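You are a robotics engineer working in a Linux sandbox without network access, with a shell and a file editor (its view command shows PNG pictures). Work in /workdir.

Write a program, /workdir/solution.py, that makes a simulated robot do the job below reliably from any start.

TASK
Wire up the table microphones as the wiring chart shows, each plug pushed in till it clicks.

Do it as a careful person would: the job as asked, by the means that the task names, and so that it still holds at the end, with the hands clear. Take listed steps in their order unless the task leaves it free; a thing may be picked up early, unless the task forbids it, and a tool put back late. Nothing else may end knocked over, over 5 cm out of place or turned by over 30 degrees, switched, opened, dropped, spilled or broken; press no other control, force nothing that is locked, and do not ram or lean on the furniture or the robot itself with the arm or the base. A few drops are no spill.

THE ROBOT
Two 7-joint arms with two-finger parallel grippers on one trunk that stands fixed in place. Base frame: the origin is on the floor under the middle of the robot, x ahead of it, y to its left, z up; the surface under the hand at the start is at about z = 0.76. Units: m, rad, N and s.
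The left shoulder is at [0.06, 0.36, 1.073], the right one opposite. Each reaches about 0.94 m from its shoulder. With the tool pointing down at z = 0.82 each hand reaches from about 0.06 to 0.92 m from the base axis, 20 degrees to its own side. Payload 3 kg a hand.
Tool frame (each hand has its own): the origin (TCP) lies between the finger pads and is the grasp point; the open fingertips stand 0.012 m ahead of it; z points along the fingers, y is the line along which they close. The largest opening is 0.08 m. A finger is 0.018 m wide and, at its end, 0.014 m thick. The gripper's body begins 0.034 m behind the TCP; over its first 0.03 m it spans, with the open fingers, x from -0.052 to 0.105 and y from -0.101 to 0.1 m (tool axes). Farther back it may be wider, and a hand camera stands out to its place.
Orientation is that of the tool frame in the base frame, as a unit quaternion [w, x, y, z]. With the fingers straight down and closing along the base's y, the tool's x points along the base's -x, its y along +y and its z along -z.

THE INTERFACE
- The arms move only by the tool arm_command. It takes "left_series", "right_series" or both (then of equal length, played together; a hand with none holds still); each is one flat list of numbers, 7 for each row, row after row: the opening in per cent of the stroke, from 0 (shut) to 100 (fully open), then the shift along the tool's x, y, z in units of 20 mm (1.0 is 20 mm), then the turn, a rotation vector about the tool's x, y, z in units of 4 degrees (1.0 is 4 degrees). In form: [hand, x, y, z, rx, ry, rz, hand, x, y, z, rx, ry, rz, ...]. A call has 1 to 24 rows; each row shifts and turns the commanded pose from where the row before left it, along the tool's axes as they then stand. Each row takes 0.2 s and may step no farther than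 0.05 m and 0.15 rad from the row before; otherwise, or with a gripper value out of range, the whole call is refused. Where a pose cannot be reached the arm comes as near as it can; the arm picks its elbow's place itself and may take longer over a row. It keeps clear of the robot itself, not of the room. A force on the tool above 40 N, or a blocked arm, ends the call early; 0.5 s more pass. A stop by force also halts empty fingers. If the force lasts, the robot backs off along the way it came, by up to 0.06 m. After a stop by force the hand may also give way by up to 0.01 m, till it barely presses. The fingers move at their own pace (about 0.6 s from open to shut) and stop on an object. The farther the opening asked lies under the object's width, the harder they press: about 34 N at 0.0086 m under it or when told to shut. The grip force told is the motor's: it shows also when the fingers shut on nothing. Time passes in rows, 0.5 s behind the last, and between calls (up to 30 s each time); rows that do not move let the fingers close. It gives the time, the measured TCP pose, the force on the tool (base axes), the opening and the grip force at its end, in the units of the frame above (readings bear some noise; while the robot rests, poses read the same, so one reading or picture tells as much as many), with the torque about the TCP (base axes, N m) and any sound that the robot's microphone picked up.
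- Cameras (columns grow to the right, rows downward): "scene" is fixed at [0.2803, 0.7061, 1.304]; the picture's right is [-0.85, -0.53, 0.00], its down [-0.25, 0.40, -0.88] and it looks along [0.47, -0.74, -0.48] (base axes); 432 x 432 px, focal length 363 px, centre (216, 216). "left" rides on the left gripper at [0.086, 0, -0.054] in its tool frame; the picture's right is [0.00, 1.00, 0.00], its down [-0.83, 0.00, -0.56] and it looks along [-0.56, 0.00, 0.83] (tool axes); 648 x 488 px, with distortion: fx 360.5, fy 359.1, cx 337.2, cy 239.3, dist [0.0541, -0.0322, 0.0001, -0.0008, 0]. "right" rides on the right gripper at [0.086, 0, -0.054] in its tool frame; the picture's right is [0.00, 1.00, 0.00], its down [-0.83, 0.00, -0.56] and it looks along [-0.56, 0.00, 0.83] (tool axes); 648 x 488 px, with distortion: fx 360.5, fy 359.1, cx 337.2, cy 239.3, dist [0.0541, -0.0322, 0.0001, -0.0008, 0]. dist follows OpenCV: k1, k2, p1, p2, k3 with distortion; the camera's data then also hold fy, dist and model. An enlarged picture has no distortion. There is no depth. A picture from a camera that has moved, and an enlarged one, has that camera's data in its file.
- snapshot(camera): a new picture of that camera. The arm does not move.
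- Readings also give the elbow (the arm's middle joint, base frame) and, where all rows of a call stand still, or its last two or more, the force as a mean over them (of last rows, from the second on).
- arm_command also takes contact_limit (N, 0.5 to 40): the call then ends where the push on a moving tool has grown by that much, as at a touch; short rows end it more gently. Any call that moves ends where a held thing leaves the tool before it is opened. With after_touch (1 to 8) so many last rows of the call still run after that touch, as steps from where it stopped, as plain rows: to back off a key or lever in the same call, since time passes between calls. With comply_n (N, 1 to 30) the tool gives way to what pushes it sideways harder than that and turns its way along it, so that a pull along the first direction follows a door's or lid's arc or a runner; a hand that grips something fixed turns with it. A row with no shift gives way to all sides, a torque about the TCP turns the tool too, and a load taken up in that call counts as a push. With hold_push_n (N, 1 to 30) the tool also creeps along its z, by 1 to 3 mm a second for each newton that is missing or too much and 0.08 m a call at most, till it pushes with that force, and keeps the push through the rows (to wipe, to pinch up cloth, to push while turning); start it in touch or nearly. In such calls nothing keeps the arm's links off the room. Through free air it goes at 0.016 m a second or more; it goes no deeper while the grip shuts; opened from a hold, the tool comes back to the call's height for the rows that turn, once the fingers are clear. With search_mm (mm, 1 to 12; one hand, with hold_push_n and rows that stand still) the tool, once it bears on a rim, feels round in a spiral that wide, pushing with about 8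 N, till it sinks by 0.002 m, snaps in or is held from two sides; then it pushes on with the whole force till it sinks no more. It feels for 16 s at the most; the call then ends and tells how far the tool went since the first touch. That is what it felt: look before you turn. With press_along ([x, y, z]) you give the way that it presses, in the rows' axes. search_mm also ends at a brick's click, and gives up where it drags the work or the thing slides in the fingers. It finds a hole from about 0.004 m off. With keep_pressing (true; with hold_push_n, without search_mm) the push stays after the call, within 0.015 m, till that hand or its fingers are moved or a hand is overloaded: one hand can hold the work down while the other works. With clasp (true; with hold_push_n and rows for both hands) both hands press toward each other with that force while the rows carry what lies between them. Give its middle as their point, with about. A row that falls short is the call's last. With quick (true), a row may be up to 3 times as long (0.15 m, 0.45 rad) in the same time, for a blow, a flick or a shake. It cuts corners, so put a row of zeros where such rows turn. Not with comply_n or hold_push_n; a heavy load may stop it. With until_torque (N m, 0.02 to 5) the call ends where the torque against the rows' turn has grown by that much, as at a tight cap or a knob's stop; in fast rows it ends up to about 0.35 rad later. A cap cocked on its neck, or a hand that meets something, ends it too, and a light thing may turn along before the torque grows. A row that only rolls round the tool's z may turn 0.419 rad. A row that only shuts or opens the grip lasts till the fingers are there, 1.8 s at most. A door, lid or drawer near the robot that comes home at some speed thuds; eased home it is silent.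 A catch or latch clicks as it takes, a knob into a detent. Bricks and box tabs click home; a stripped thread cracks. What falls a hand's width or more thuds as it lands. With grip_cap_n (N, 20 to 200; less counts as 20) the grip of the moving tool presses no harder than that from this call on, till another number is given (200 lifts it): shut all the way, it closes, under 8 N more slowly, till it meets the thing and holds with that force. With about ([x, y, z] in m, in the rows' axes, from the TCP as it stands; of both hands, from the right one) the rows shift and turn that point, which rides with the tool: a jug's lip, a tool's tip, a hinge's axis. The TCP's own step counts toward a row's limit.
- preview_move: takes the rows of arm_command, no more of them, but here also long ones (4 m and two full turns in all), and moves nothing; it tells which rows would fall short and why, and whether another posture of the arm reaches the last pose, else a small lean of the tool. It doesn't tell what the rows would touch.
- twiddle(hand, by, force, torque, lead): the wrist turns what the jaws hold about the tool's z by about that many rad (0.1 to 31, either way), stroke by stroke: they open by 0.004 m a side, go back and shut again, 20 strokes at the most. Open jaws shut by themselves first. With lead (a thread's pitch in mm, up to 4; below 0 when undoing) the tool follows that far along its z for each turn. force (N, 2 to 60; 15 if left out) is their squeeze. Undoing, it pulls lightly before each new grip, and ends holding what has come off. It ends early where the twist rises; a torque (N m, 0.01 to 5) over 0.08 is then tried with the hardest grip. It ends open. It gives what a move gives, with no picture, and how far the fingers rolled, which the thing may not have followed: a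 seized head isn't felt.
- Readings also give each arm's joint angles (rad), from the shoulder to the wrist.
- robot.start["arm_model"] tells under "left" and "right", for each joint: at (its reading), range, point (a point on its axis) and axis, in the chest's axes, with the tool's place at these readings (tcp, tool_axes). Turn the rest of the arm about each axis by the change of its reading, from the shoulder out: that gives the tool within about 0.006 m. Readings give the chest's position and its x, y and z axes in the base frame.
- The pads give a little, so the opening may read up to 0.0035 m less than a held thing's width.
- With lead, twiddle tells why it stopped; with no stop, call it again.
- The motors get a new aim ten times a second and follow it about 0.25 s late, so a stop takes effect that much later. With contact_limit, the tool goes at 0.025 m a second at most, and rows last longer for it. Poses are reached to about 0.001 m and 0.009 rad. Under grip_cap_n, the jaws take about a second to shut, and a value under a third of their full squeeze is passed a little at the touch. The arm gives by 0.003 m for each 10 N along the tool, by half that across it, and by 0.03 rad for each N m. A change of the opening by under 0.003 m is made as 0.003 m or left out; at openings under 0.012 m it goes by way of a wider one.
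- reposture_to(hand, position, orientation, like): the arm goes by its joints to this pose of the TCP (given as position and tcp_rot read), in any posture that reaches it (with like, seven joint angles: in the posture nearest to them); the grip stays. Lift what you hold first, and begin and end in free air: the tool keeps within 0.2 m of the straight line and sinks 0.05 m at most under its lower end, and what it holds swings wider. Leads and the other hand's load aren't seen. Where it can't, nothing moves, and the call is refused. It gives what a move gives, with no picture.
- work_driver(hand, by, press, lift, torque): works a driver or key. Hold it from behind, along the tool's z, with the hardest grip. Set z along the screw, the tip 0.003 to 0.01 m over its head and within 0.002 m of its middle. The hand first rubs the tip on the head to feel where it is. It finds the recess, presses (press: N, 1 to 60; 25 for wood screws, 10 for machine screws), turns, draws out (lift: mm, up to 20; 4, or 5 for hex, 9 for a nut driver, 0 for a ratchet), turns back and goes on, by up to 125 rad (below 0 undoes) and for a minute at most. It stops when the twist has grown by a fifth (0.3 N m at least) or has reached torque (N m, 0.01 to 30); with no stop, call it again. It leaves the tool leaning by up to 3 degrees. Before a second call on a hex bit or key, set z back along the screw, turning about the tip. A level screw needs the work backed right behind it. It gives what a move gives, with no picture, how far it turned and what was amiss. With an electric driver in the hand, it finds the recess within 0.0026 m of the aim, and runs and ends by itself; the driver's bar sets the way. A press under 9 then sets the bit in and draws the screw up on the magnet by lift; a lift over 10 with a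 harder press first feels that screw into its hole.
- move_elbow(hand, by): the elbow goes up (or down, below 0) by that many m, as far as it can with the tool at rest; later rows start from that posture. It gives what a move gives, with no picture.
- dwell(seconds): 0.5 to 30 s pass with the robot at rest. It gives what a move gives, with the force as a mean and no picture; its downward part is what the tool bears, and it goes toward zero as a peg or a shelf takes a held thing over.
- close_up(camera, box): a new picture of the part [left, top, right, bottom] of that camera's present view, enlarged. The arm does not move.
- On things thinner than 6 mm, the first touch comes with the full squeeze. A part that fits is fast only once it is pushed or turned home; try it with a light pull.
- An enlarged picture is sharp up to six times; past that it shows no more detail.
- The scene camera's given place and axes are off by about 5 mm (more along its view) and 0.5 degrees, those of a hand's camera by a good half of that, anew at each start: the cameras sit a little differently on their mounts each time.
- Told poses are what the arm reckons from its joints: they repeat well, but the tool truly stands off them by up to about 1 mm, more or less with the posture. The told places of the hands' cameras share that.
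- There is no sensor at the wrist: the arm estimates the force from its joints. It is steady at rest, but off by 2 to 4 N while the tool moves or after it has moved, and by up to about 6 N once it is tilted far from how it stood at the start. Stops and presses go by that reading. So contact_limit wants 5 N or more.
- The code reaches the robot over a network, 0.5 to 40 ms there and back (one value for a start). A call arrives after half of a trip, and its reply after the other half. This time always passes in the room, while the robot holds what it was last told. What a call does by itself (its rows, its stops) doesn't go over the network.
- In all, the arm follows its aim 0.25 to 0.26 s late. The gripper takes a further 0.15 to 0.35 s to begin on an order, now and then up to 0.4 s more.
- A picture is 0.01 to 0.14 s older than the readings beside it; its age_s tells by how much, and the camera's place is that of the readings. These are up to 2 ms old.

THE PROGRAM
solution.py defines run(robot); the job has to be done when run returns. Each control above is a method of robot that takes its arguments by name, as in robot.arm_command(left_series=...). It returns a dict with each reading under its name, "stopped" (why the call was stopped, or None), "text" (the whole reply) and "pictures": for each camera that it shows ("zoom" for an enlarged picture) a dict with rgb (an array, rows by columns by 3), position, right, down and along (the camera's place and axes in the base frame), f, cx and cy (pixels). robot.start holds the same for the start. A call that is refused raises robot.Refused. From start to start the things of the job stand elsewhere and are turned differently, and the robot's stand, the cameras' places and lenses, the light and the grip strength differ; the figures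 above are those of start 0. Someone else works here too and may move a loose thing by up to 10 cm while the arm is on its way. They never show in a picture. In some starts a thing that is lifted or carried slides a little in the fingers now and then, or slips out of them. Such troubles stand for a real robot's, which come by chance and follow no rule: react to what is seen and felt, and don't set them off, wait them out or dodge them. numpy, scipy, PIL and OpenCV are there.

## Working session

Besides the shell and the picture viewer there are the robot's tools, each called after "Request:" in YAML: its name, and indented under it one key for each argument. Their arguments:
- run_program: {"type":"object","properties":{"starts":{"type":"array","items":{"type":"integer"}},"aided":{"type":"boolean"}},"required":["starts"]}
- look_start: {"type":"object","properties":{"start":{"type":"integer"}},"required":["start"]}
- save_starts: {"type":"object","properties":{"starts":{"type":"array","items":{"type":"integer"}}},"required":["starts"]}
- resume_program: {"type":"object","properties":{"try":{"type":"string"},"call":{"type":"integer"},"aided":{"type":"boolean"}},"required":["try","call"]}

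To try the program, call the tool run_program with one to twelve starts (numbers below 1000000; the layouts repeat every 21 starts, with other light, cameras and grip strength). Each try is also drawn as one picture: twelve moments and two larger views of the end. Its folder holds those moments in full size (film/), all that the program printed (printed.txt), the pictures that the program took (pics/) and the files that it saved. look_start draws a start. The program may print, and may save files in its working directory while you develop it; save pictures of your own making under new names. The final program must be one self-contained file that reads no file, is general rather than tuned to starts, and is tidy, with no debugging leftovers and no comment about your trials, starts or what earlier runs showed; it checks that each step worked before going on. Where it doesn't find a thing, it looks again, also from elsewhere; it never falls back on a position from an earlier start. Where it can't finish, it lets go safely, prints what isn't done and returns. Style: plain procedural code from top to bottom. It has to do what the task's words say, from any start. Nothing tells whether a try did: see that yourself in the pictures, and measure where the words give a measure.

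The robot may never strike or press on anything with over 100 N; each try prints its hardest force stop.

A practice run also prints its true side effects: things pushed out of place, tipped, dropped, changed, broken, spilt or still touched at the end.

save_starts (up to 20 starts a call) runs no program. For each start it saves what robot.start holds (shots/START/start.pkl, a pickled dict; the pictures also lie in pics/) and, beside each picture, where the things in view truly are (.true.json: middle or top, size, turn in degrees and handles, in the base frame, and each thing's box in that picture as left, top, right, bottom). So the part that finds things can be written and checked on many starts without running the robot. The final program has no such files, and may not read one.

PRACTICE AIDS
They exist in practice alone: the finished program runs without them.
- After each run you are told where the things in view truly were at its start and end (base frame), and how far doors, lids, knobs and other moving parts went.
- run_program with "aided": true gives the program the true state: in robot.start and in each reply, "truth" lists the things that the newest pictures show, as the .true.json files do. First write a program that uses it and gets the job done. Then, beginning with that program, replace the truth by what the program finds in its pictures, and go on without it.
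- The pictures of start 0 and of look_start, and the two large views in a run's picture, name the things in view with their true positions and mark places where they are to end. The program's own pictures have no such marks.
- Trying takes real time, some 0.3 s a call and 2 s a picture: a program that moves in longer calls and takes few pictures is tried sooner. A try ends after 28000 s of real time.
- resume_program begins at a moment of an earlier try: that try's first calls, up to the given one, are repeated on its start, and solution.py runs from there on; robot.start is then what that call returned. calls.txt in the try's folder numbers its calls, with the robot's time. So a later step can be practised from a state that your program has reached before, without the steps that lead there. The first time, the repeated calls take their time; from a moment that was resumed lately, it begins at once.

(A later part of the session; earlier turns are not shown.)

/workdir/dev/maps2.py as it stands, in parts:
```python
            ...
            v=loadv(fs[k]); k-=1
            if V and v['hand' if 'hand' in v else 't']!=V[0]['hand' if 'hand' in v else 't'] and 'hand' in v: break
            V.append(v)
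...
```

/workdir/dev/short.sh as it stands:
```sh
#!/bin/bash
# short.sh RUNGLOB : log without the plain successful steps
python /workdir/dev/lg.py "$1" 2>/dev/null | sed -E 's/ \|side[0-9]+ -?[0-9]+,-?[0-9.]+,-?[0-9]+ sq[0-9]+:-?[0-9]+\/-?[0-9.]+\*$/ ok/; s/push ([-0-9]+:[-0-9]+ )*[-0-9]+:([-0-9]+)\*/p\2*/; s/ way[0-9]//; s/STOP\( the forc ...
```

```bash
cd /workdir && for s in 35 37 39 68 76 71 164; do dev/short.sh "063_start$s" 170; done | grep -vE "hoist.*laid[^|]*$|END|c[0-9] @[^ ]+( w15.[0-9])? t[0-9.>]+ (ok|p[0-9]+\*)$"
```

```text
== 063_start35
[141|15|c66] rake c15 L .73,.02 > .68,.02
[203|24|c104] rake c6 L .71,-.08 > .67,-.10
[223|27|c114] S1 IN L20 c7 @.66,-.15,-100 |sock -3,-1,-1 |landed 6.9 |landed 5.9 t6.0 ok
[417|53|c248] S1 OUT R20 c0 @.62,.09,107 |sock 3,0,-1 t7.5 ok
[618|77|c369] rake c5 R .69,-.41 > .64,-.42
[641|82|c383] S3 IN R20 c7 @.62,-.44,-100 |landed 6.2 |landed 6.8 |landed 6.8
[694|91|c418] S3 IN R10 c11 @.62,-.44,-102 |landed 7.0 |landed 7.2 |landed 7.2
[738|100|c451] rake c12 R .63,-.38 > .67,-.39
[760|105|c465] rake c7 R .69,-.39 > .64,-.38
[783|110|c479] rake c8 R .62,-.41 > .67,-.41
[804|115|c493] S3 IN R20 c0 @.65,-.44,-96 t6.5 |side119 -0,0.4,-1 STOP45 ok
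[880|125|c555] S3 OUT R20 c1 @.59,-.44,94 |sock 3,1,-1 t7.2 ok
[938|134|c600] S4 IN R20 c0 @.63,-.59,-104 t5.7 |side138 -0,0.3,-0 STOP41 |side139 f0.42 6,0.5,2*
== 063_start37
[154|18|c71] S1 IN L30b c11 @.70,.03,-58 t3.3>5.0>6.0 ok
[217|26|c119] rake c8 L .67,.22 > .62,.23
[419|47|c214] S1 OUT R30 c11 @.60,-.10,90 t5.2>6.7 ok
[887|109|c561] REC L30 c4 @.60,.35,-92 t-0.8 t-1.0 t6.7 p18*
== 063_start39
[149|15|c69] S1 IN L30 c12 @.69,-.02,-97 t8.4 ok
[218|22|c111] rake c9 L .68,.12 > .61,.14
[238|25|c121] LINE L30 c8 @.63,.22,70 |landed 6.9 STOP40 t5.7 push 2:14 3:16 3:21 |SHOULDERS p10*
[432|47|c241] S1 OUT R20 c0 @.60,.07,90 t5.0>5.4>7.8 |side51 1,1.0,2 STOP40 ok
[514|57|c307] rake c5 R .60,-.21 > .64,-.23
[675|77|c394] S2 OUT R20 c1 @.69,-.25,88 t4.1>5.4>7.3 |side81 0,0.8,-1 STOP40 ok
[978|118|c623] call box USB L20 c1 @.63,.43,82 t2.9 push 2:18 6:13 6:20 |SHOULDERS p11*
== 063_start68
[152|15|c63] rake c18 L .71,-.02 > .62,-.03
[175|18|c73] S1 IN L20 c9 @.61,-.08,-100 |hov 0.40 t6.4 ok
[237|25|c116] rake c14 L .70,.19 > .63,.21
[258|28|c126] LINE L30 c11 @.64,.27,80 |landed 4.5 t7.7 p12*
[459|49|c225] S1 OUT R20 c10 @.59,-.18,92 t5.6 ok
[521|58|c269] S2 IN R20 c0 @.60,-.29,-93 t2.8>3.9>5.5 |side62 -1,0.8,-0 STOP40 |side63 f0.39 4,1.1,2 STOP40*
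[649|74|c352] S2 OUT R20 c2 @.60,-.26,93 t4.0>5.2>6.5 |side78 -1,0.9,1 STOP40 ok
[794|93|c462] S3 OUT R20 c2 @.69,-.48,87 |sock 4,1,-1 t6.0 ok
[1004|121|c620] REC L30 c4 @.59,.24,-108 |hov 0.41 t7.1 p11*
== 063_start76
[119|15|c59] rake c16 L .75,.04 > .70,.03
[138|18|c69] rake c19 L .71,.17 > .64,.17
[158|21|c79] LINE L30 c15 @.66,.25,70 w15.4 t5.2 p16*
[380|48|c208] S2 IN R20 c5 @.69,-.29,86 |sock -4,1,0 w15.4 t6.1 |side52 0,-0.3,4 STOP40 ok
[458|58|c272] S1 OUT R20 c1 @.66,-.39,-86 |sock -3,-0,-0 w15.4 t10.0 |side62 3,-0.8,-1 STOP40 |side63 4,-1.3,-2 STOP48 |side64 3,-1.9,-1 STOP40* STOP40
[603|75|c380] S2 OUT R20 c9 @.65,-.25,87 |sock 3,2,-2 w15.4 t6.2 ok
[669|84|c426] S3 IN R20 c0 @.65,-.45,-92 w15.4 t6.8 |side88 0,-0.4,-1 STOP40 |side89 f0.41 7,0.6,1*
[800|103|c529] S4 IN R20 c1 @.68,-.62,-84 w15.4 t7.5 |side107 2,-0.3,0 STOP40 ok
== 063_start71
[147|15|c67] rake c16 L .73,-.07 > .68,-.08
[288|28|c134] S1 IN L30 c2 @.60,-.25,-112 |hov 0.41 t7.9 ok
[362|37|c184] S1 OUT R20 c8 @.69,-.21,74 t3.6>4.7>6.3 |side41 0,-0.4,-0 STOP46 STOP40 ok
[815|96|c503] USB L30 c4 @.64,.05,-92 |sock -3,-1,1 t4.0 p13*
== 063_start164
[118|18|c69] rake c15 L .73,.23 > .62,.21
[203|27|c109] S1 IN L30 c13 @.73,.02,-43 t4.4>5.3>7.1 ok
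[543|71|c347] rake c5 R .70,-.27 > .65,-.28
[563|75|c359] S3 IN R20 c0 @.65,-.34,-83 t6.7 |side79 -1,-0.6,-2 STOP40*
[680|91|c444] S4 IN R20 c0 @.61,-.49,-97 t3.7>3.8>6.8 |side95 -1,0.8,-0 ok
[805|105|c530] rake c14 L .71,.31 > .62,.30
[872|116|c578] call box USB L20 c1 @.67,.52,74 t2.8 push 3:17 4:17 6:21
[908|123|c609] REC L30 c4 @.61,.35,-94 |landed 6.8 t6.3 p9*
```

```bash
cd /workdir && sed -i "s/if V and v\['hand' if 'hand' in v else 't'\]!=V\[0\]\['hand' if 'hand' in v else 't'\] and 'hand' in v: break/if V and (v['hand']!=V[0]['hand'] or V[-1]['t']-v['t']>5): break/" dev/maps2.py && grep -E "SCAN|STEP" runs/063_start36/log.txt | awk -F'[][|]' '$2>=270 && $2<=870' | cut -c1-170; python3 dev/maps2.py 2 0.75 063_start36:35,41,51,60,66,72,90,100
```

```text
[280|35|c167] SCAN ['seat 1 OUT', 'seat 2 IN'] [] 2 2 [[3, 33, 0], [1, 33, 0], [2, 26, 0]]
[280|35|c167]  STEP hoist blue c12 0.56,-0.10,100 R20 > 0.72,-0.76,-90 of [[12.1, 'lead']]
[342|41|c199] SCAN ['seat 1 OUT', 'seat 2 IN'] [] 2 2 [[2, 34, 0], [2, 34, 0], [7, 29, 0]]
[342|41|c199]  STEP S1 OUT R20 c2 @0.70,-0.09,88 of [[1.7, 'g_up'], [30.9, 'g_up']]
[432|51|c274] SCAN ['seat 1 OUT', 'seat 2 IN'] ['seat 1 OUT'] 2 2 [[5, 31, 0], [2, 34, 0], [7, 29, 0]]
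[432|51|c274]  STEP S2 IN R20 c0 @0.67,-0.25,-78 of [[0.5, 'g_up']]
[494|60|c323] SCAN ['seat 2 OUT', 'seat 3 IN'] [] 1 1 [[7, 29, 0], [3, 33, 1]]
[494|60|c323]  STEP hoist blue c8 0.62,-0.52,-168 R10t > 0.64,-0.69,-90 of [[8.3, 'lead'], [16.7, 'lead']]
[564|66|c351] SCAN ['seat 2 OUT', 'seat 3 IN'] [] 1 1 [[7, 23, 0], [4, 32, 1]]
[564|66|c351]  STEP hoist blue c10 0.69,-0.54,-14 R20 > 0.70,-0.79,-90 of [[9.8, 'lead'], [12.7, 'lead']]
[630|72|c380] SCAN ['seat 2 OUT', 'seat 3 IN'] [] 0 1 [[3, 33, 0]]
[655|81|c401] SCAN ['seat 2 OUT', 'seat 3 IN'] [] 0 1 [[4, 50, 0]]
[655|81|c401]  STEP S2 OUT R20 c3 @0.71,-0.47,66 of [[2.8, 'g_up'], [23.8, 'g_up']]
[716|90|c445] SCAN ['seat 2 OUT', 'seat 3 IN'] ['seat 2 OUT'] 0 1 [[6, 26, 0]]
[716|90|c445]  STEP S3 IN R20 c0 @0.69,-0.40,-80 of [[0.4, 'g_up']]
[793|100|c512] SCAN ['seat 3 OUT', 'seat 4 IN'] [] 0 0 []
[814|109|c531] SCAN ['seat 3 OUT', 'seat 4 IN'] [] 0 0 []
[835|118|c550] SCAN ['seat 3 OUT', 'seat 4 IN'] [] 0 0 [[51, 11, 0]]
[835|118|c550]  STEP S3 OUT R20 c2 @0.67,-0.38,-4 of [[1.9, 'g_up'], [42.4, 'g_up']]
[865|125|c573] SCAN ['seat 3 OUT', 'seat 4 IN'] [] 0 0 []
```

View /workdir/v/a.png

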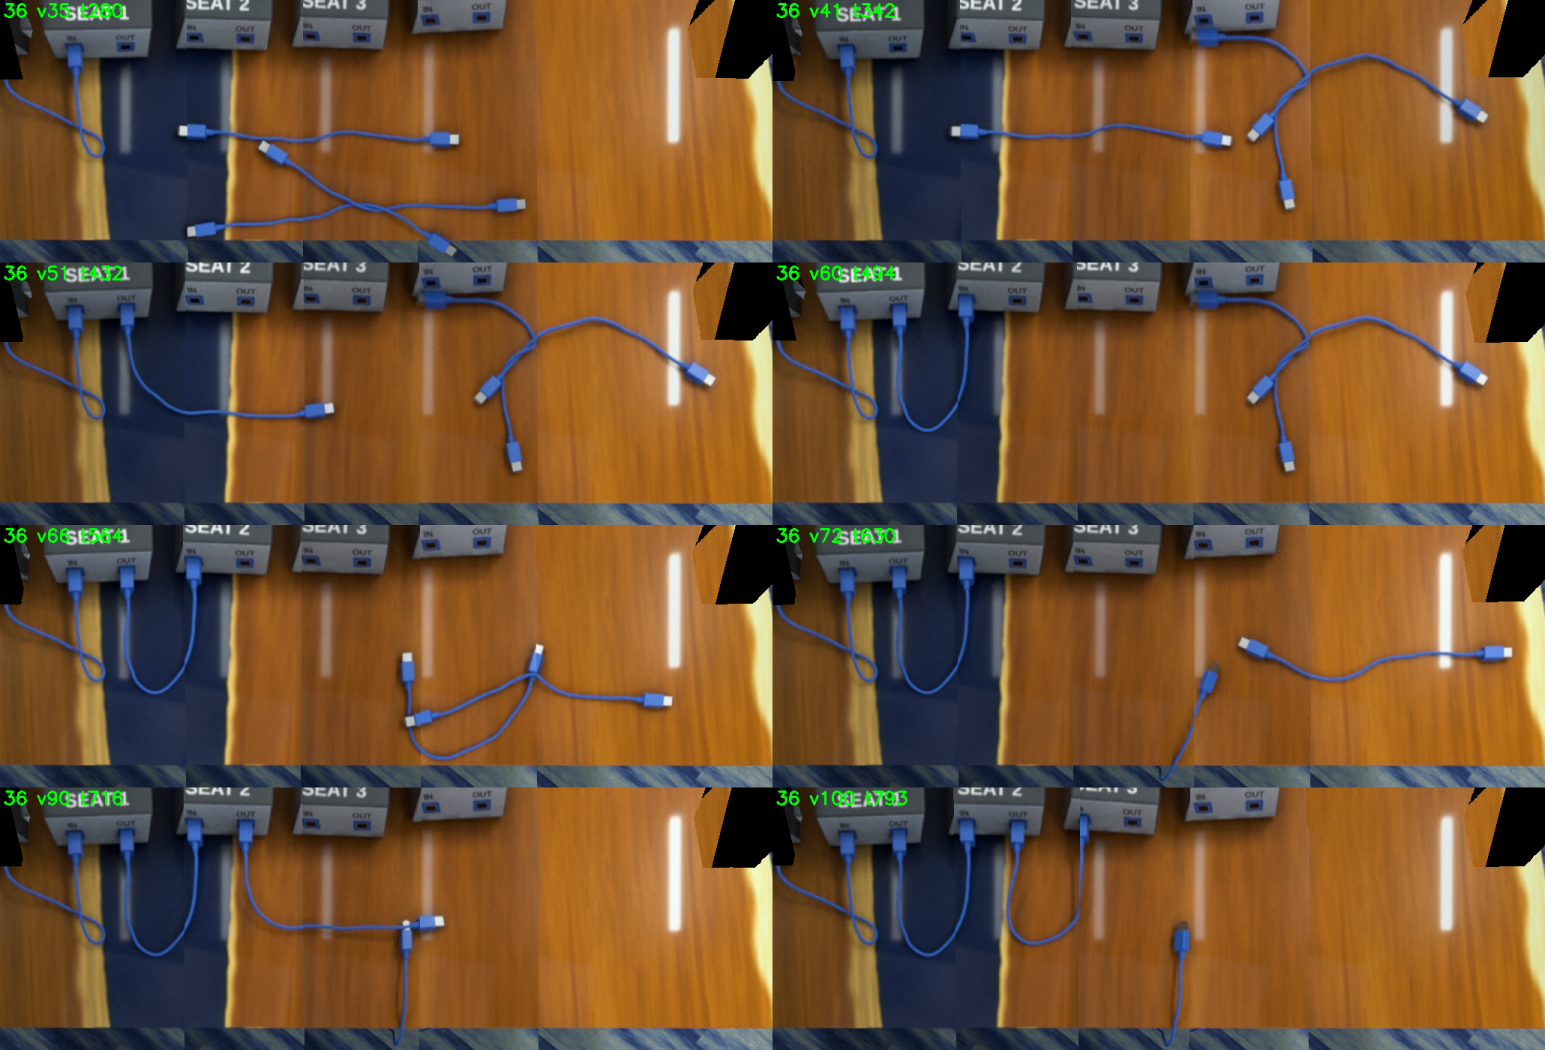

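```bash
cd /workdir; wc -l src/*.py; cat src/g_plan.py
```

```text
  166 src/a_base.py
  103 src/b_camera.py
  157 src/c_units.py
  232 src/d_leads.py
  178 src/e_moves.py
  370 src/f_plug.py
  450 src/g_plan.py
 1656 total


# ---------------------------------------------------------------- choosing the next step

CHART = [('control LINE', 'seat 1 IN'), ('seat 1 OUT', 'seat 2 IN'), ('seat 2 OUT', 'seat 3 IN'),
         ('seat 3 OUT', 'seat 4 IN'), ('control USB', 'call box USB'), ('control REC', 'recorder IN')]
FOR_MOVING = {(hand, grip): 0.0 for hand in SIDE for grip in MOVING_GRIPS}
# How far ahead of the robot a lead may be laid.
LANES = np.arange(0.60, 0.73, 0.0125)
# In how many seconds the swing of a hanging lead dies down to about a third.
SWING_DECAY = 12.5


def crowding(plug, grip):
    """How much lies where the fingers and the camera come down for this grip."""
    axes = level_axes(plug['heading'] + grip.turn)

    def most(layer, along, across):
        patch = np.stack(np.meshgrid(along, np.append(across, -across), 0.0), -1)
        return map_at(layer, plug['place'] + patch @ axes.T).max()

    fingers = np.linspace(-0.006, 0.012, 6) - grip.back, np.linspace(0.014, 0.026, 6)
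    camera = np.linspace(-0.125, -0.075, 9) - grip.back, np.linspace(0.003, 0.024, 4)
    return (6 * most('plugs', *fingers) + (0.7 if grip.lift > 0.005 else 2) * most('cords', *fingers)
            + (2 * most('plugs', *camera) if grip.tilt > 25 else 0))


def loop_corners(pair):
    """The two sockets of a pair, and the tip of the loop in which their cord hangs."""
    one, two = map(plug_in, pair)
    tip = (one['place'] + two['place']) / 2 - 0.14 * ahead((one['heading'] + two['heading']) / 2)
    return np.array([one['place'], two['place'], tip])


def under_loop(place):
    """Whether a place lies where the cord between two wired sockets hangs."""
    loops = [loop_corners(pair) for pair in CHART if all(socket in state['wired'] for socket in pair)]
    return any(loop[:, 1].min() - 0.032 < place[1] < loop[:, 1].max() + 0.032 and place[0] > loop[2, 0] - 0.015 for loop in loops)


def overlap(plugs, own, pair):
    """How much farther toward their own pair of sockets these plugs have to lie for another pair's cord to hang clear of them."""
    loop = loop_corners(pair)[:, 1]
    side = np.sign(loop_corners(own)[:, 1].mean() - loop.mean())
    return max((side * loop).max() + 0.055 - min(side * plug['place'][1] for plug in plugs), 0)


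def outline(lead):
    ends = [plug['place'] + along * ahead(plug['heading']) for plug in lead['plugs'] for along in np.linspace(-0.022, 0.013, 12)]
    return np.vstack([lead['cord'], np.array(ends)[:, :2]])


def apart_from_others(pair, points):
    """How near these points come to the leads that are meant for other pairs."""
    others = [outline(lead) for lead in state['leads'] if lead['pair'] != pair]
    return cdist(np.array(points)[:, :2], np.vstack([np.zeros((1, 2)), *others])).min()


def covered_by(lead, other):
    """Whether another lead crosses this one and is not seen to lie beneath it."""
    colour, points = lead['plugs'][0]['colour'], outline(lead)
    crossing = points[cdist(points, outline(other)).min(1) < 0.004]
    return other is not lead and len(crossing) > 0 and (colour == other['plugs'][0]['colour'] or map_at(colour, crossing).min() < 0.6)


def map_without(lead):
    """The map of the table as it would be with this lead lifted off."""
    table = {**state['table'], **{layer: state['table'][layer].copy() for layer in ('cords', 'plugs')}}
    for index, cell in enumerate(np.int32((outline(lead) - MAP_CORNER)[:, ::-1] / MAP_GRAIN)):
        for layer in ('cords', 'plugs'):
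            cv2.circle(table[layer], cell.tolist(), 6 if index < len(lead['cord']) else 11, 0, -1)
    return table


def clutter(plug):
    """The cost of what lies where a plug would be laid."""
    patch = np.stack(np.meshgrid(np.linspace(-0.034, 0.034, 15), np.linspace(-0.024, 0.024, 15), 0), -1)
    under = plug['place'] + patch @ level_axes(plug['heading']).T
    return (2 * map_at('cords', under[4:-4]).max() + 15 * map_at('plugs', under).max() + 10 * map_at('unseen', under).mean()
            + 10 * under_loop(plug['place']))


def socket_costs(socket):
    """The hands and grips that can put a plug into a socket, each with a cost for being cramped there."""
    plug = plug_in(socket, 0.0 if socket in STACK_SOCKETS else 0.006)
    rooms = {(hand, grip): hand_room(*grip_stance(plug, grip)) for hand, grip in product(SIDE, UPRIGHT_GRIPS + LOW_GRIPS)
             if reaches(hand, *grip_stance(plug, grip))}
    least = min(max(rooms.values(), default=0), -0.004)
    return {way: np.clip(0.006 - room, 0, 0.01) / (0.008 if socket in STACK_SOCKETS else 0.003)
            for way, room in rooms.items() if room >= least}


def cheapest_grip(plug, allowed):
    """Cost, hand and grip of the best way to take a plug, out of the allowed hands and grips."""
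    options, doubt = [(np.inf, None, None)], 7 * under_loop(plug['place']) + 5 * ('guessed' in plug)
    failed = [grip for place, grip in state['failed'] if grip and np.linalg.norm(place - plug['place']) < 0.012]
    for grip in dict.fromkeys(grip for _, grip in allowed):
        there = grip_stance(plug, grip)
        hands = [hand for hand in SIDE if (hand, grip) in allowed and reaches(hand, *there)]
        room = hand_room(*there) if hands else 0
< truncated lines 167-224 >
... lead where it is easier to take: cost, hand, grip and plug as laid."""
    grips = sorted((cheapest_grip(plug, {(hand, grip): 0.0 for grip in MOVING_GRIPS}) for hand in SIDE), key=lambda option: option[0])
    bend, spots = other['place'] - 0.07 * ahead(other['heading']), [(np.inf, None)]
    for x, y in product(LANES[::2], bend[1] + np.arange(-0.225, 0.23, 0.025)):
        away = np.array([x - bend[0], y - bend[1], 0])
        moved = {**plug, 'place': np.array([x, y, PLUG_Z]), 'heading': heading_of(away)}
        way = np.linalg.norm(moved['place'] - plug['place'])
        if 0.13 < np.linalg.norm(away) < 0.235 and way > 0.03:
            spots += [(cost + 3 * way + clutter(moved) + ease_of((moved, other), pair), hand, grip, moved)
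                      for cost, hand, grip in grips if grip and can_carry(hand, grip, [moved])]
    return min(spots, key=lambda spot: spot[0])


def lifts_for(lead):
    """The ways to lift a loose lead off the table, best first: cost, hand, grip and the plugs, the taken one first."""
    lifts, covered = [], 4 * sum(covered_by(lead, other) for other in state['leads'])
    for plugs, (hand, grip) in product((lead['plugs'], lead['plugs'][::-1]), FOR_MOVING):
        cost = cheapest_grip(plugs[0], {(hand, grip): covered})[0]
        if cost < np.inf and can_carry(hand, grip, peeling(*plugs, hand)[2:]):
            lifts.append((cost, hand, grip, plugs))
    return sorted(lifts, key=lambda lift: lift[0])


def lanes_for(lead):
    """The other places where a lead could lie straight along the table: the cost of what lies there, and its plugs."""
    lanes = []
    for x, y in product(LANES, np.linspace(table_end('right'), table_end('left') - LEAD_SPAN, 34)):
        plugs = [{'colour': lead['plugs'][0]['colour'], 'place': np.array([x, end, PLUG_Z]), 'heading': heading}
                 for end, heading in ((y, -90), (y + LEAD_SPAN, 90))]
        if cdist(*([plug['place'] for plug in two] for two in (plugs, lead['plugs']))).min(1).max() < 0.025:
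            continue
        band = np.stack(np.meshgrid(x + np.linspace(-0.024, 0.024, 17), np.linspace(y, y + LEAD_SPAN, 80)), -1)
        cords = map_at('cords', band)
        lanes.append((sum(map(clutter, plugs)) + 6 * cords[:, 5:-5].max() + 3 * cords.max() + 10 * map_at('unseen', band).max()
                      + 10 * any(map(under_loop, band[::8, 8])), plugs))
    return lanes


def best_lane(lead, fault, care):
    """The best way to lift a loose lead and lay it down elsewhere: cost, hand, grip, and its plugs before and after.

    Fault gives a further cost for where its plugs would lie; care is how much the ease of plugging them in counts.
    """
    lifts, best = lifts_for(lead), (np.inf, None)
    whole, state['table'] = state['table'], map_without(lead)
    for cost, laid in sorted(((cost + fault(laid), laid) for cost, laid in lanes_for(lead)), key=lambda lane: lane[0]):
        if not lifts or cost + lifts[0][0] >= best[0]:
            break
        cost += care * min(ease_of(laid, lead['pair']), 15)
        for (lift, hand, grip, plugs), moved in product(lifts, (laid, laid[::-1])):
            total = cost + lift + 0.5 * (np.sign(moved[0]['heading']) != np.sign(wrap(plugs[0]['heading'])))
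            if total < best[0] and can_carry(hand, grip, peeling(*moved)):
                best = total, hand, grip, plugs, moved
    state['table'] = whole
    return best


def best_stroke(lead, plug, other, pair=None):
    """How to draw a cord aside with shut fingers, so that this plug of it comes to lie better: cost, hand, begin and end."""
    cord = np.column_stack([lead['cord'], np.full(len(lead['cord']), TABLE_Z + 0.0161)])
    strokes, stuck = [(np.inf, None)], cheapest_grip(plug, FOR_MOVING)[0] > 5
    for before, spot, after in zip(cord[::2], cord[2::2], cord[4::2]):
        far = np.linalg.norm((spot - plug['place'])[:2])
        for across in (leftward(heading_of(after - before)), leftward(heading_of(before - after))) if far < 0.17 else ():
            begin = spot - (0.014 + 0.006 * abs(across[1])) * across
            for length in (0.05, 0.07, 0.09, 0.11, 0.13):
                end = begin + length * across
                hands = [hand for hand in SIDE if reaches(hand, begin, 0, 20) and reaches(hand, end, 0, 20)]
                if (not hands or end[0] < min(TABLE_EDGE_X + 0.06, begin[0]) or min(hand_room(begin, 0, 20), hand_room(end, 0, 20)) < 0.003
                        or 'socket' in other and np.linalg.norm(end - other['place']) > CORD_LENGTH - 0.02):
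                    break
                moved = {**plug, 'place': plug['place'] + (length - 0.016) * np.clip(1.05 - 5 * far, 0, 0.8) * across, 'raked from': plug}
                then = cheapest_plugging(moved, other, pair)[0] if pair else np.inf
                if stuck:
                    nearer = abs(plug['place'][0] - 0.65) - abs(moved['place'][0] - 0.65)
                    then = min(then, 6 + cheapest_grip(moved, FOR_MOVING)[0], 15 - 40 * nearer)
                way = np.linspace(begin, end, 16)
                cost = (then + 20 * length + 10 * abs(far - 0.06) + 3 * map_at('plugs', way).max() + 1.5 * map_at('cords', way[:1])[0]
                        + 0.7 * map_at('cords', way[8:]).max() + 25 * (under_loop(begin) or under_loop(end))
                        + 200 * np.clip(0.035 - apart_from_others(lead['pair'], [moved['place'], end]), 0, 0.02)
                        + 2 * sum(np.linalg.norm(place - begin) < 0.02 for place, grip in state['failed'] if not grip))
                strokes.append((cost, min(hands, key=lambda hand: hand != state['working']), begin, end))
    return min(strokes, key=lambda stroke: stroke[0])


def setting_aside(lead):
    """The ways to lay a loose lead in a free lane, out of the way of the pairs that come before its own."""
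    index = CHART.index(lead['pair'])
    earlier = [pair for pair in CHART[:index] if len(wired_of(pair)) < 2]
    # The lead that is needed last goes nearest to the robot, so that no other is drawn across it.
    lane = LANES[0] + 0.05 * sum(hand_for(pair) == hand_for(lead['pair']) for pair in CHART[index + 1:])

    def fault(plugs):
        return 25 * abs(plugs[0]['place'][0] - lane) + sum(
            (150 if pair == earlier[0] else 20) * overlap(plugs, lead['pair'], pair) for pair in earlier)

    cost, *how = best_lane(lead, fault, 0.5)
    steps = [(cost, move_lead, *how)]
    if min(cheapest_grip(plug, FOR_MOVING)[0] for plug in lead['plugs']) > 5:
        for plugs in (lead['plugs'], lead['plugs'][::-1]):
            cost, *stroke = best_stroke(lead, *plugs)
            steps.append((cost + 5, rake, *stroke))
    return steps


def clearing_steps(pair):
    """The ways to take a later lead away from where a pair's cord will hang, or else to part it from the pair's own lead."""
    spares, steps = [lead for lead in state['leads'] if lead['pair'] != pair], []
    for lead in spares:
        amiss = overlap(lead['plugs'], lead['pair'], pair)
        steps += [step for step in (setting_aside(lead) if amiss > 0.015 else ())
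                  if step[0] < 32 and (step[1] is rake or overlap(step[-1], lead['pair'], pair) < amiss - 0.014)]
    for own, lead in product(state['leads'], spares) if not steps else ():
        if own['pair'] == pair and covered_by(own, lead):
            steps += [step for step in setting_aside(lead) + ([] if wired_of(pair) else setting_aside(own)) if step[0] < 20]
    return steps


def wiring_steps(lead, pair):
    """The ways to plug in one of a lead's plugs and, where none is easy, to move or rake it to a better place first."""
    steps, ends, extra = [], (lead['plugs'], lead['plugs'][::-1]), 3 + state['moves']
    for plug, other in ends:
        cost, *how = cheapest_plugging(plug, other, pair)
        steps.append((cost + 6 * ('socket' in other and lead['margin'] < 3), plug_up, plug, other, *how))
    if extra + 1 < min(step[0] for step in steps):
        if wired_of(pair):
            cost, *how = best_spot(*ends[1], pair)
            steps.append((extra + cost, move_plug, ends[1][0], *how))
        else:
            cost, *how = best_lane(lead, lambda plugs: 0, 1)
            steps.append((extra + cost, move_lead, *how))
        for plug, other in ends[bool(wired_of(pair)):]:
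            cost, *stroke = best_stroke(lead, plug, other, pair)
            steps.append((extra + cost + 3 * (not wired_of(pair)), rake, *stroke))
    return [step for step in steps if step[0] < np.inf]


# ---------------------------------------------------------------- the job

def note_wired(socket):
    state['wired'].append(socket)
    state['latched'][socket] = state['clicked']
    note_obstacles()


def put_down(held, plug):
    if still_holds(held):
        carry(held, {**plug, 'place': plug['place'] + 0.02 * UP})
    lay_down(held)


def plug_up(plug, other, socket, hand, grip):
    """Takes a plug from the table to a socket and pushes it home."""
    state['clicked'] = False
    if not measure_socket(hand, socket):
        dbg('  socket not seen')
        if socket not in STACK_SOCKETS and squeeze_home(socket):
            note_wired(socket)
        return
    held = pick_up(hand, plug, grip)
    if not held:
        return
    if not start_plug(held, socket):
        if 'socket' in other:
            put_down(held, plug)
        else:
            lay_down(held)
    elif socket in STACK_SOCKETS:
        if push_home(held, socket):
            note_wired(socket)
    else:
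        leave_started(held, socket)
        if state['clicked'] or squeeze_home(socket):
            note_wired(socket)


def move_plug(plug, hand, grip, moved):
    """Lays the loose plug of a half wired lead somewhere else, drawing it away from the units first."""
    held = pick_up(hand, plug, grip)
    if held:
        if moved['place'][0] < plug['place'][0] - 0.03:
            shift(hand, (moved['place'] - plug['place']) * [1, 0, 0])
        put_down(held, moved)


def move_lead(hand, grip, plugs, moved):
    """Lifts a loose lead whole and lays it down elsewhere; if it were dragged, its plug would catch on other leads."""
    held = pick_up(hand, plugs[0], grip)
    if not held:
        return
    point, *angles = stance(hand)
    rising, sinking = peeling(*plugs, hand)[2:], peeling(*moved)[:0:-1]
    go(hand, [(point + 0.04 * UP, *angles)] + [holding_stance(held, plug) for plug in rising], 0.025)
    if still_holds(held):
        # The lead swings as it comes free, the more so the farther it was from hanging plumb.
        swing = 0.01 + 0.6 * np.linalg.norm(rising[-1]['place'] - peeling(*plugs)[-1]['place'])
        call('dwell', seconds=float(np.clip(SWING_DECAY * np.log(swing / 0.012), 0.5, 30)))
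        glide(hand, holding_stance(held, sinking[0]))
        go(hand, [holding_stance(held, plug) for plug in sinking[1:]], 0.025)
        dbg('  laid', 1000 * (stance(hand)[0] - holding_stance(held, sinking[-1])[0]), 'swing', 1000 * swing)
    lay_down(held)


def take_cheapest(steps):
    cost, step, *details = min(steps, key=lambda step: step[0])
    dbg_step(cost, step, details, steps)
    step(*details)
    return step


def hand_for(pair):
    return 'left' if pair[0] in STACK_SOCKETS else 'right'


def wired_of(pair):
    return [socket for socket in pair if socket in state['wired']]


def sort_leads(pair, misses):
    """Finds a lead for this pair and for each other open pair on its side; gives this pair's, or None.

    It is None too at a first look that does not show them all.
    """
    colour, limit = plug_in(pair[0])['colour'], 36 + 18 * misses
    others = [other for other in CHART[::-1] if other != pair and hand_for(other) == hand_for(pair) and not wired_of(other)]
    found, own = {colour: find_leads(colour, *wired_of(pair), limit=limit)}, []
    if found[colour] and (not wired_of(pair) or 'socket' in found[colour][0]['plugs'][0]):
        own = [found[colour].pop(0)]
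    elif misses > 1:
        own = half_seen_leads(colour, *wired_of(pair))
    state['leads'] = [{**lead, 'pair': pair} for lead in own]
    for other in others:
        colour = plug_in(other[0])['colour']
        if colour not in found:
            found[colour] = find_leads(colour, limit=limit)
        if found[colour]:
            state['leads'].append({**found[colour].pop(), 'pair': other})
    dbg('SCAN', pair, wired_of(pair), len(state['leads']) - len(own), len(others), [(round(float(l['cost'])), round(float(l['margin'])), int(covered_by(state['leads'][0], l)) if l['pair'] != pair else 0) for l in state['leads']] if own else [])
    return state['leads'][0] if own and (len(state['leads']) > len(others) or misses or wired_of(pair)) else None


def wire(pair):
    """Joins two sockets with a lead, looking at the table anew before every step."""
    state['moves'], misses, clearings = 0, 0, 0
    for _ in range(20):
        if len(wired_of(pair)) == 2 or misses > 2 or state['snags'] > 2:
            break
        scan_table(SIDE if misses else [hand_for(pair)], 0.07 * (misses > 1))
        state['allowed'] = {socket: socket_costs(socket) for sockets in CHART for socket in sockets}
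        own = sort_leads(pair, misses)
        steps = clearing_steps(pair) if clearings < 8 else []
        if steps:
            dbg('  CLEAR')
            clearings += 1
            take_cheapest(steps)
            continue
        steps = wiring_steps(own, pair) if own else []
        misses = 0 if steps else misses + 1
        if steps and take_cheapest(steps) is not plug_up:
            state['moves'] += 1


def bars_a_socket(pair):
    """Whether this pair's upper plug would bar the way to a lower socket of the stack that comes before it."""
    return pair[1] in STACK_SOCKETS and any(lower in STACK_SOCKETS and lower not in state['wired'] for lower, _ in CHART[:CHART.index(pair)])


def run(robot):
    start(robot)
    sockets = [socket for pair in CHART for socket in pair]
    try:
        for last in (False, False, True) if survey_units() else ():
            for pair in CHART:
                if last or not bars_a_socket(pair):
                    wire(pair)
            check_sockets()
            for socket in state['wired'][:]:
                if not state['latched'][socket] and socket not in STACK_SOCKETS:
                    state['wired'].remove(socket)
                    state['clicked'] = False
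                    if squeeze_home(socket):
                        note_wired(socket)
            if len(state['wired']) == len(sockets) or state['snags'] > 2:
                break
    except robot.Refused as refusal:
        print('A move was refused:', refusal)
        if state['held']:
            lay_down(state['held'])
    for hand in SIDE:
        park(hand)
    missing = [socket for socket in sockets if not (socket in state['wired'] and state['latched'][socket])]
    dbg('END', missing)
    print('Not plugged in till it clicked: ' + ', '.join(missing) if missing else 'All leads are plugged in.')
```

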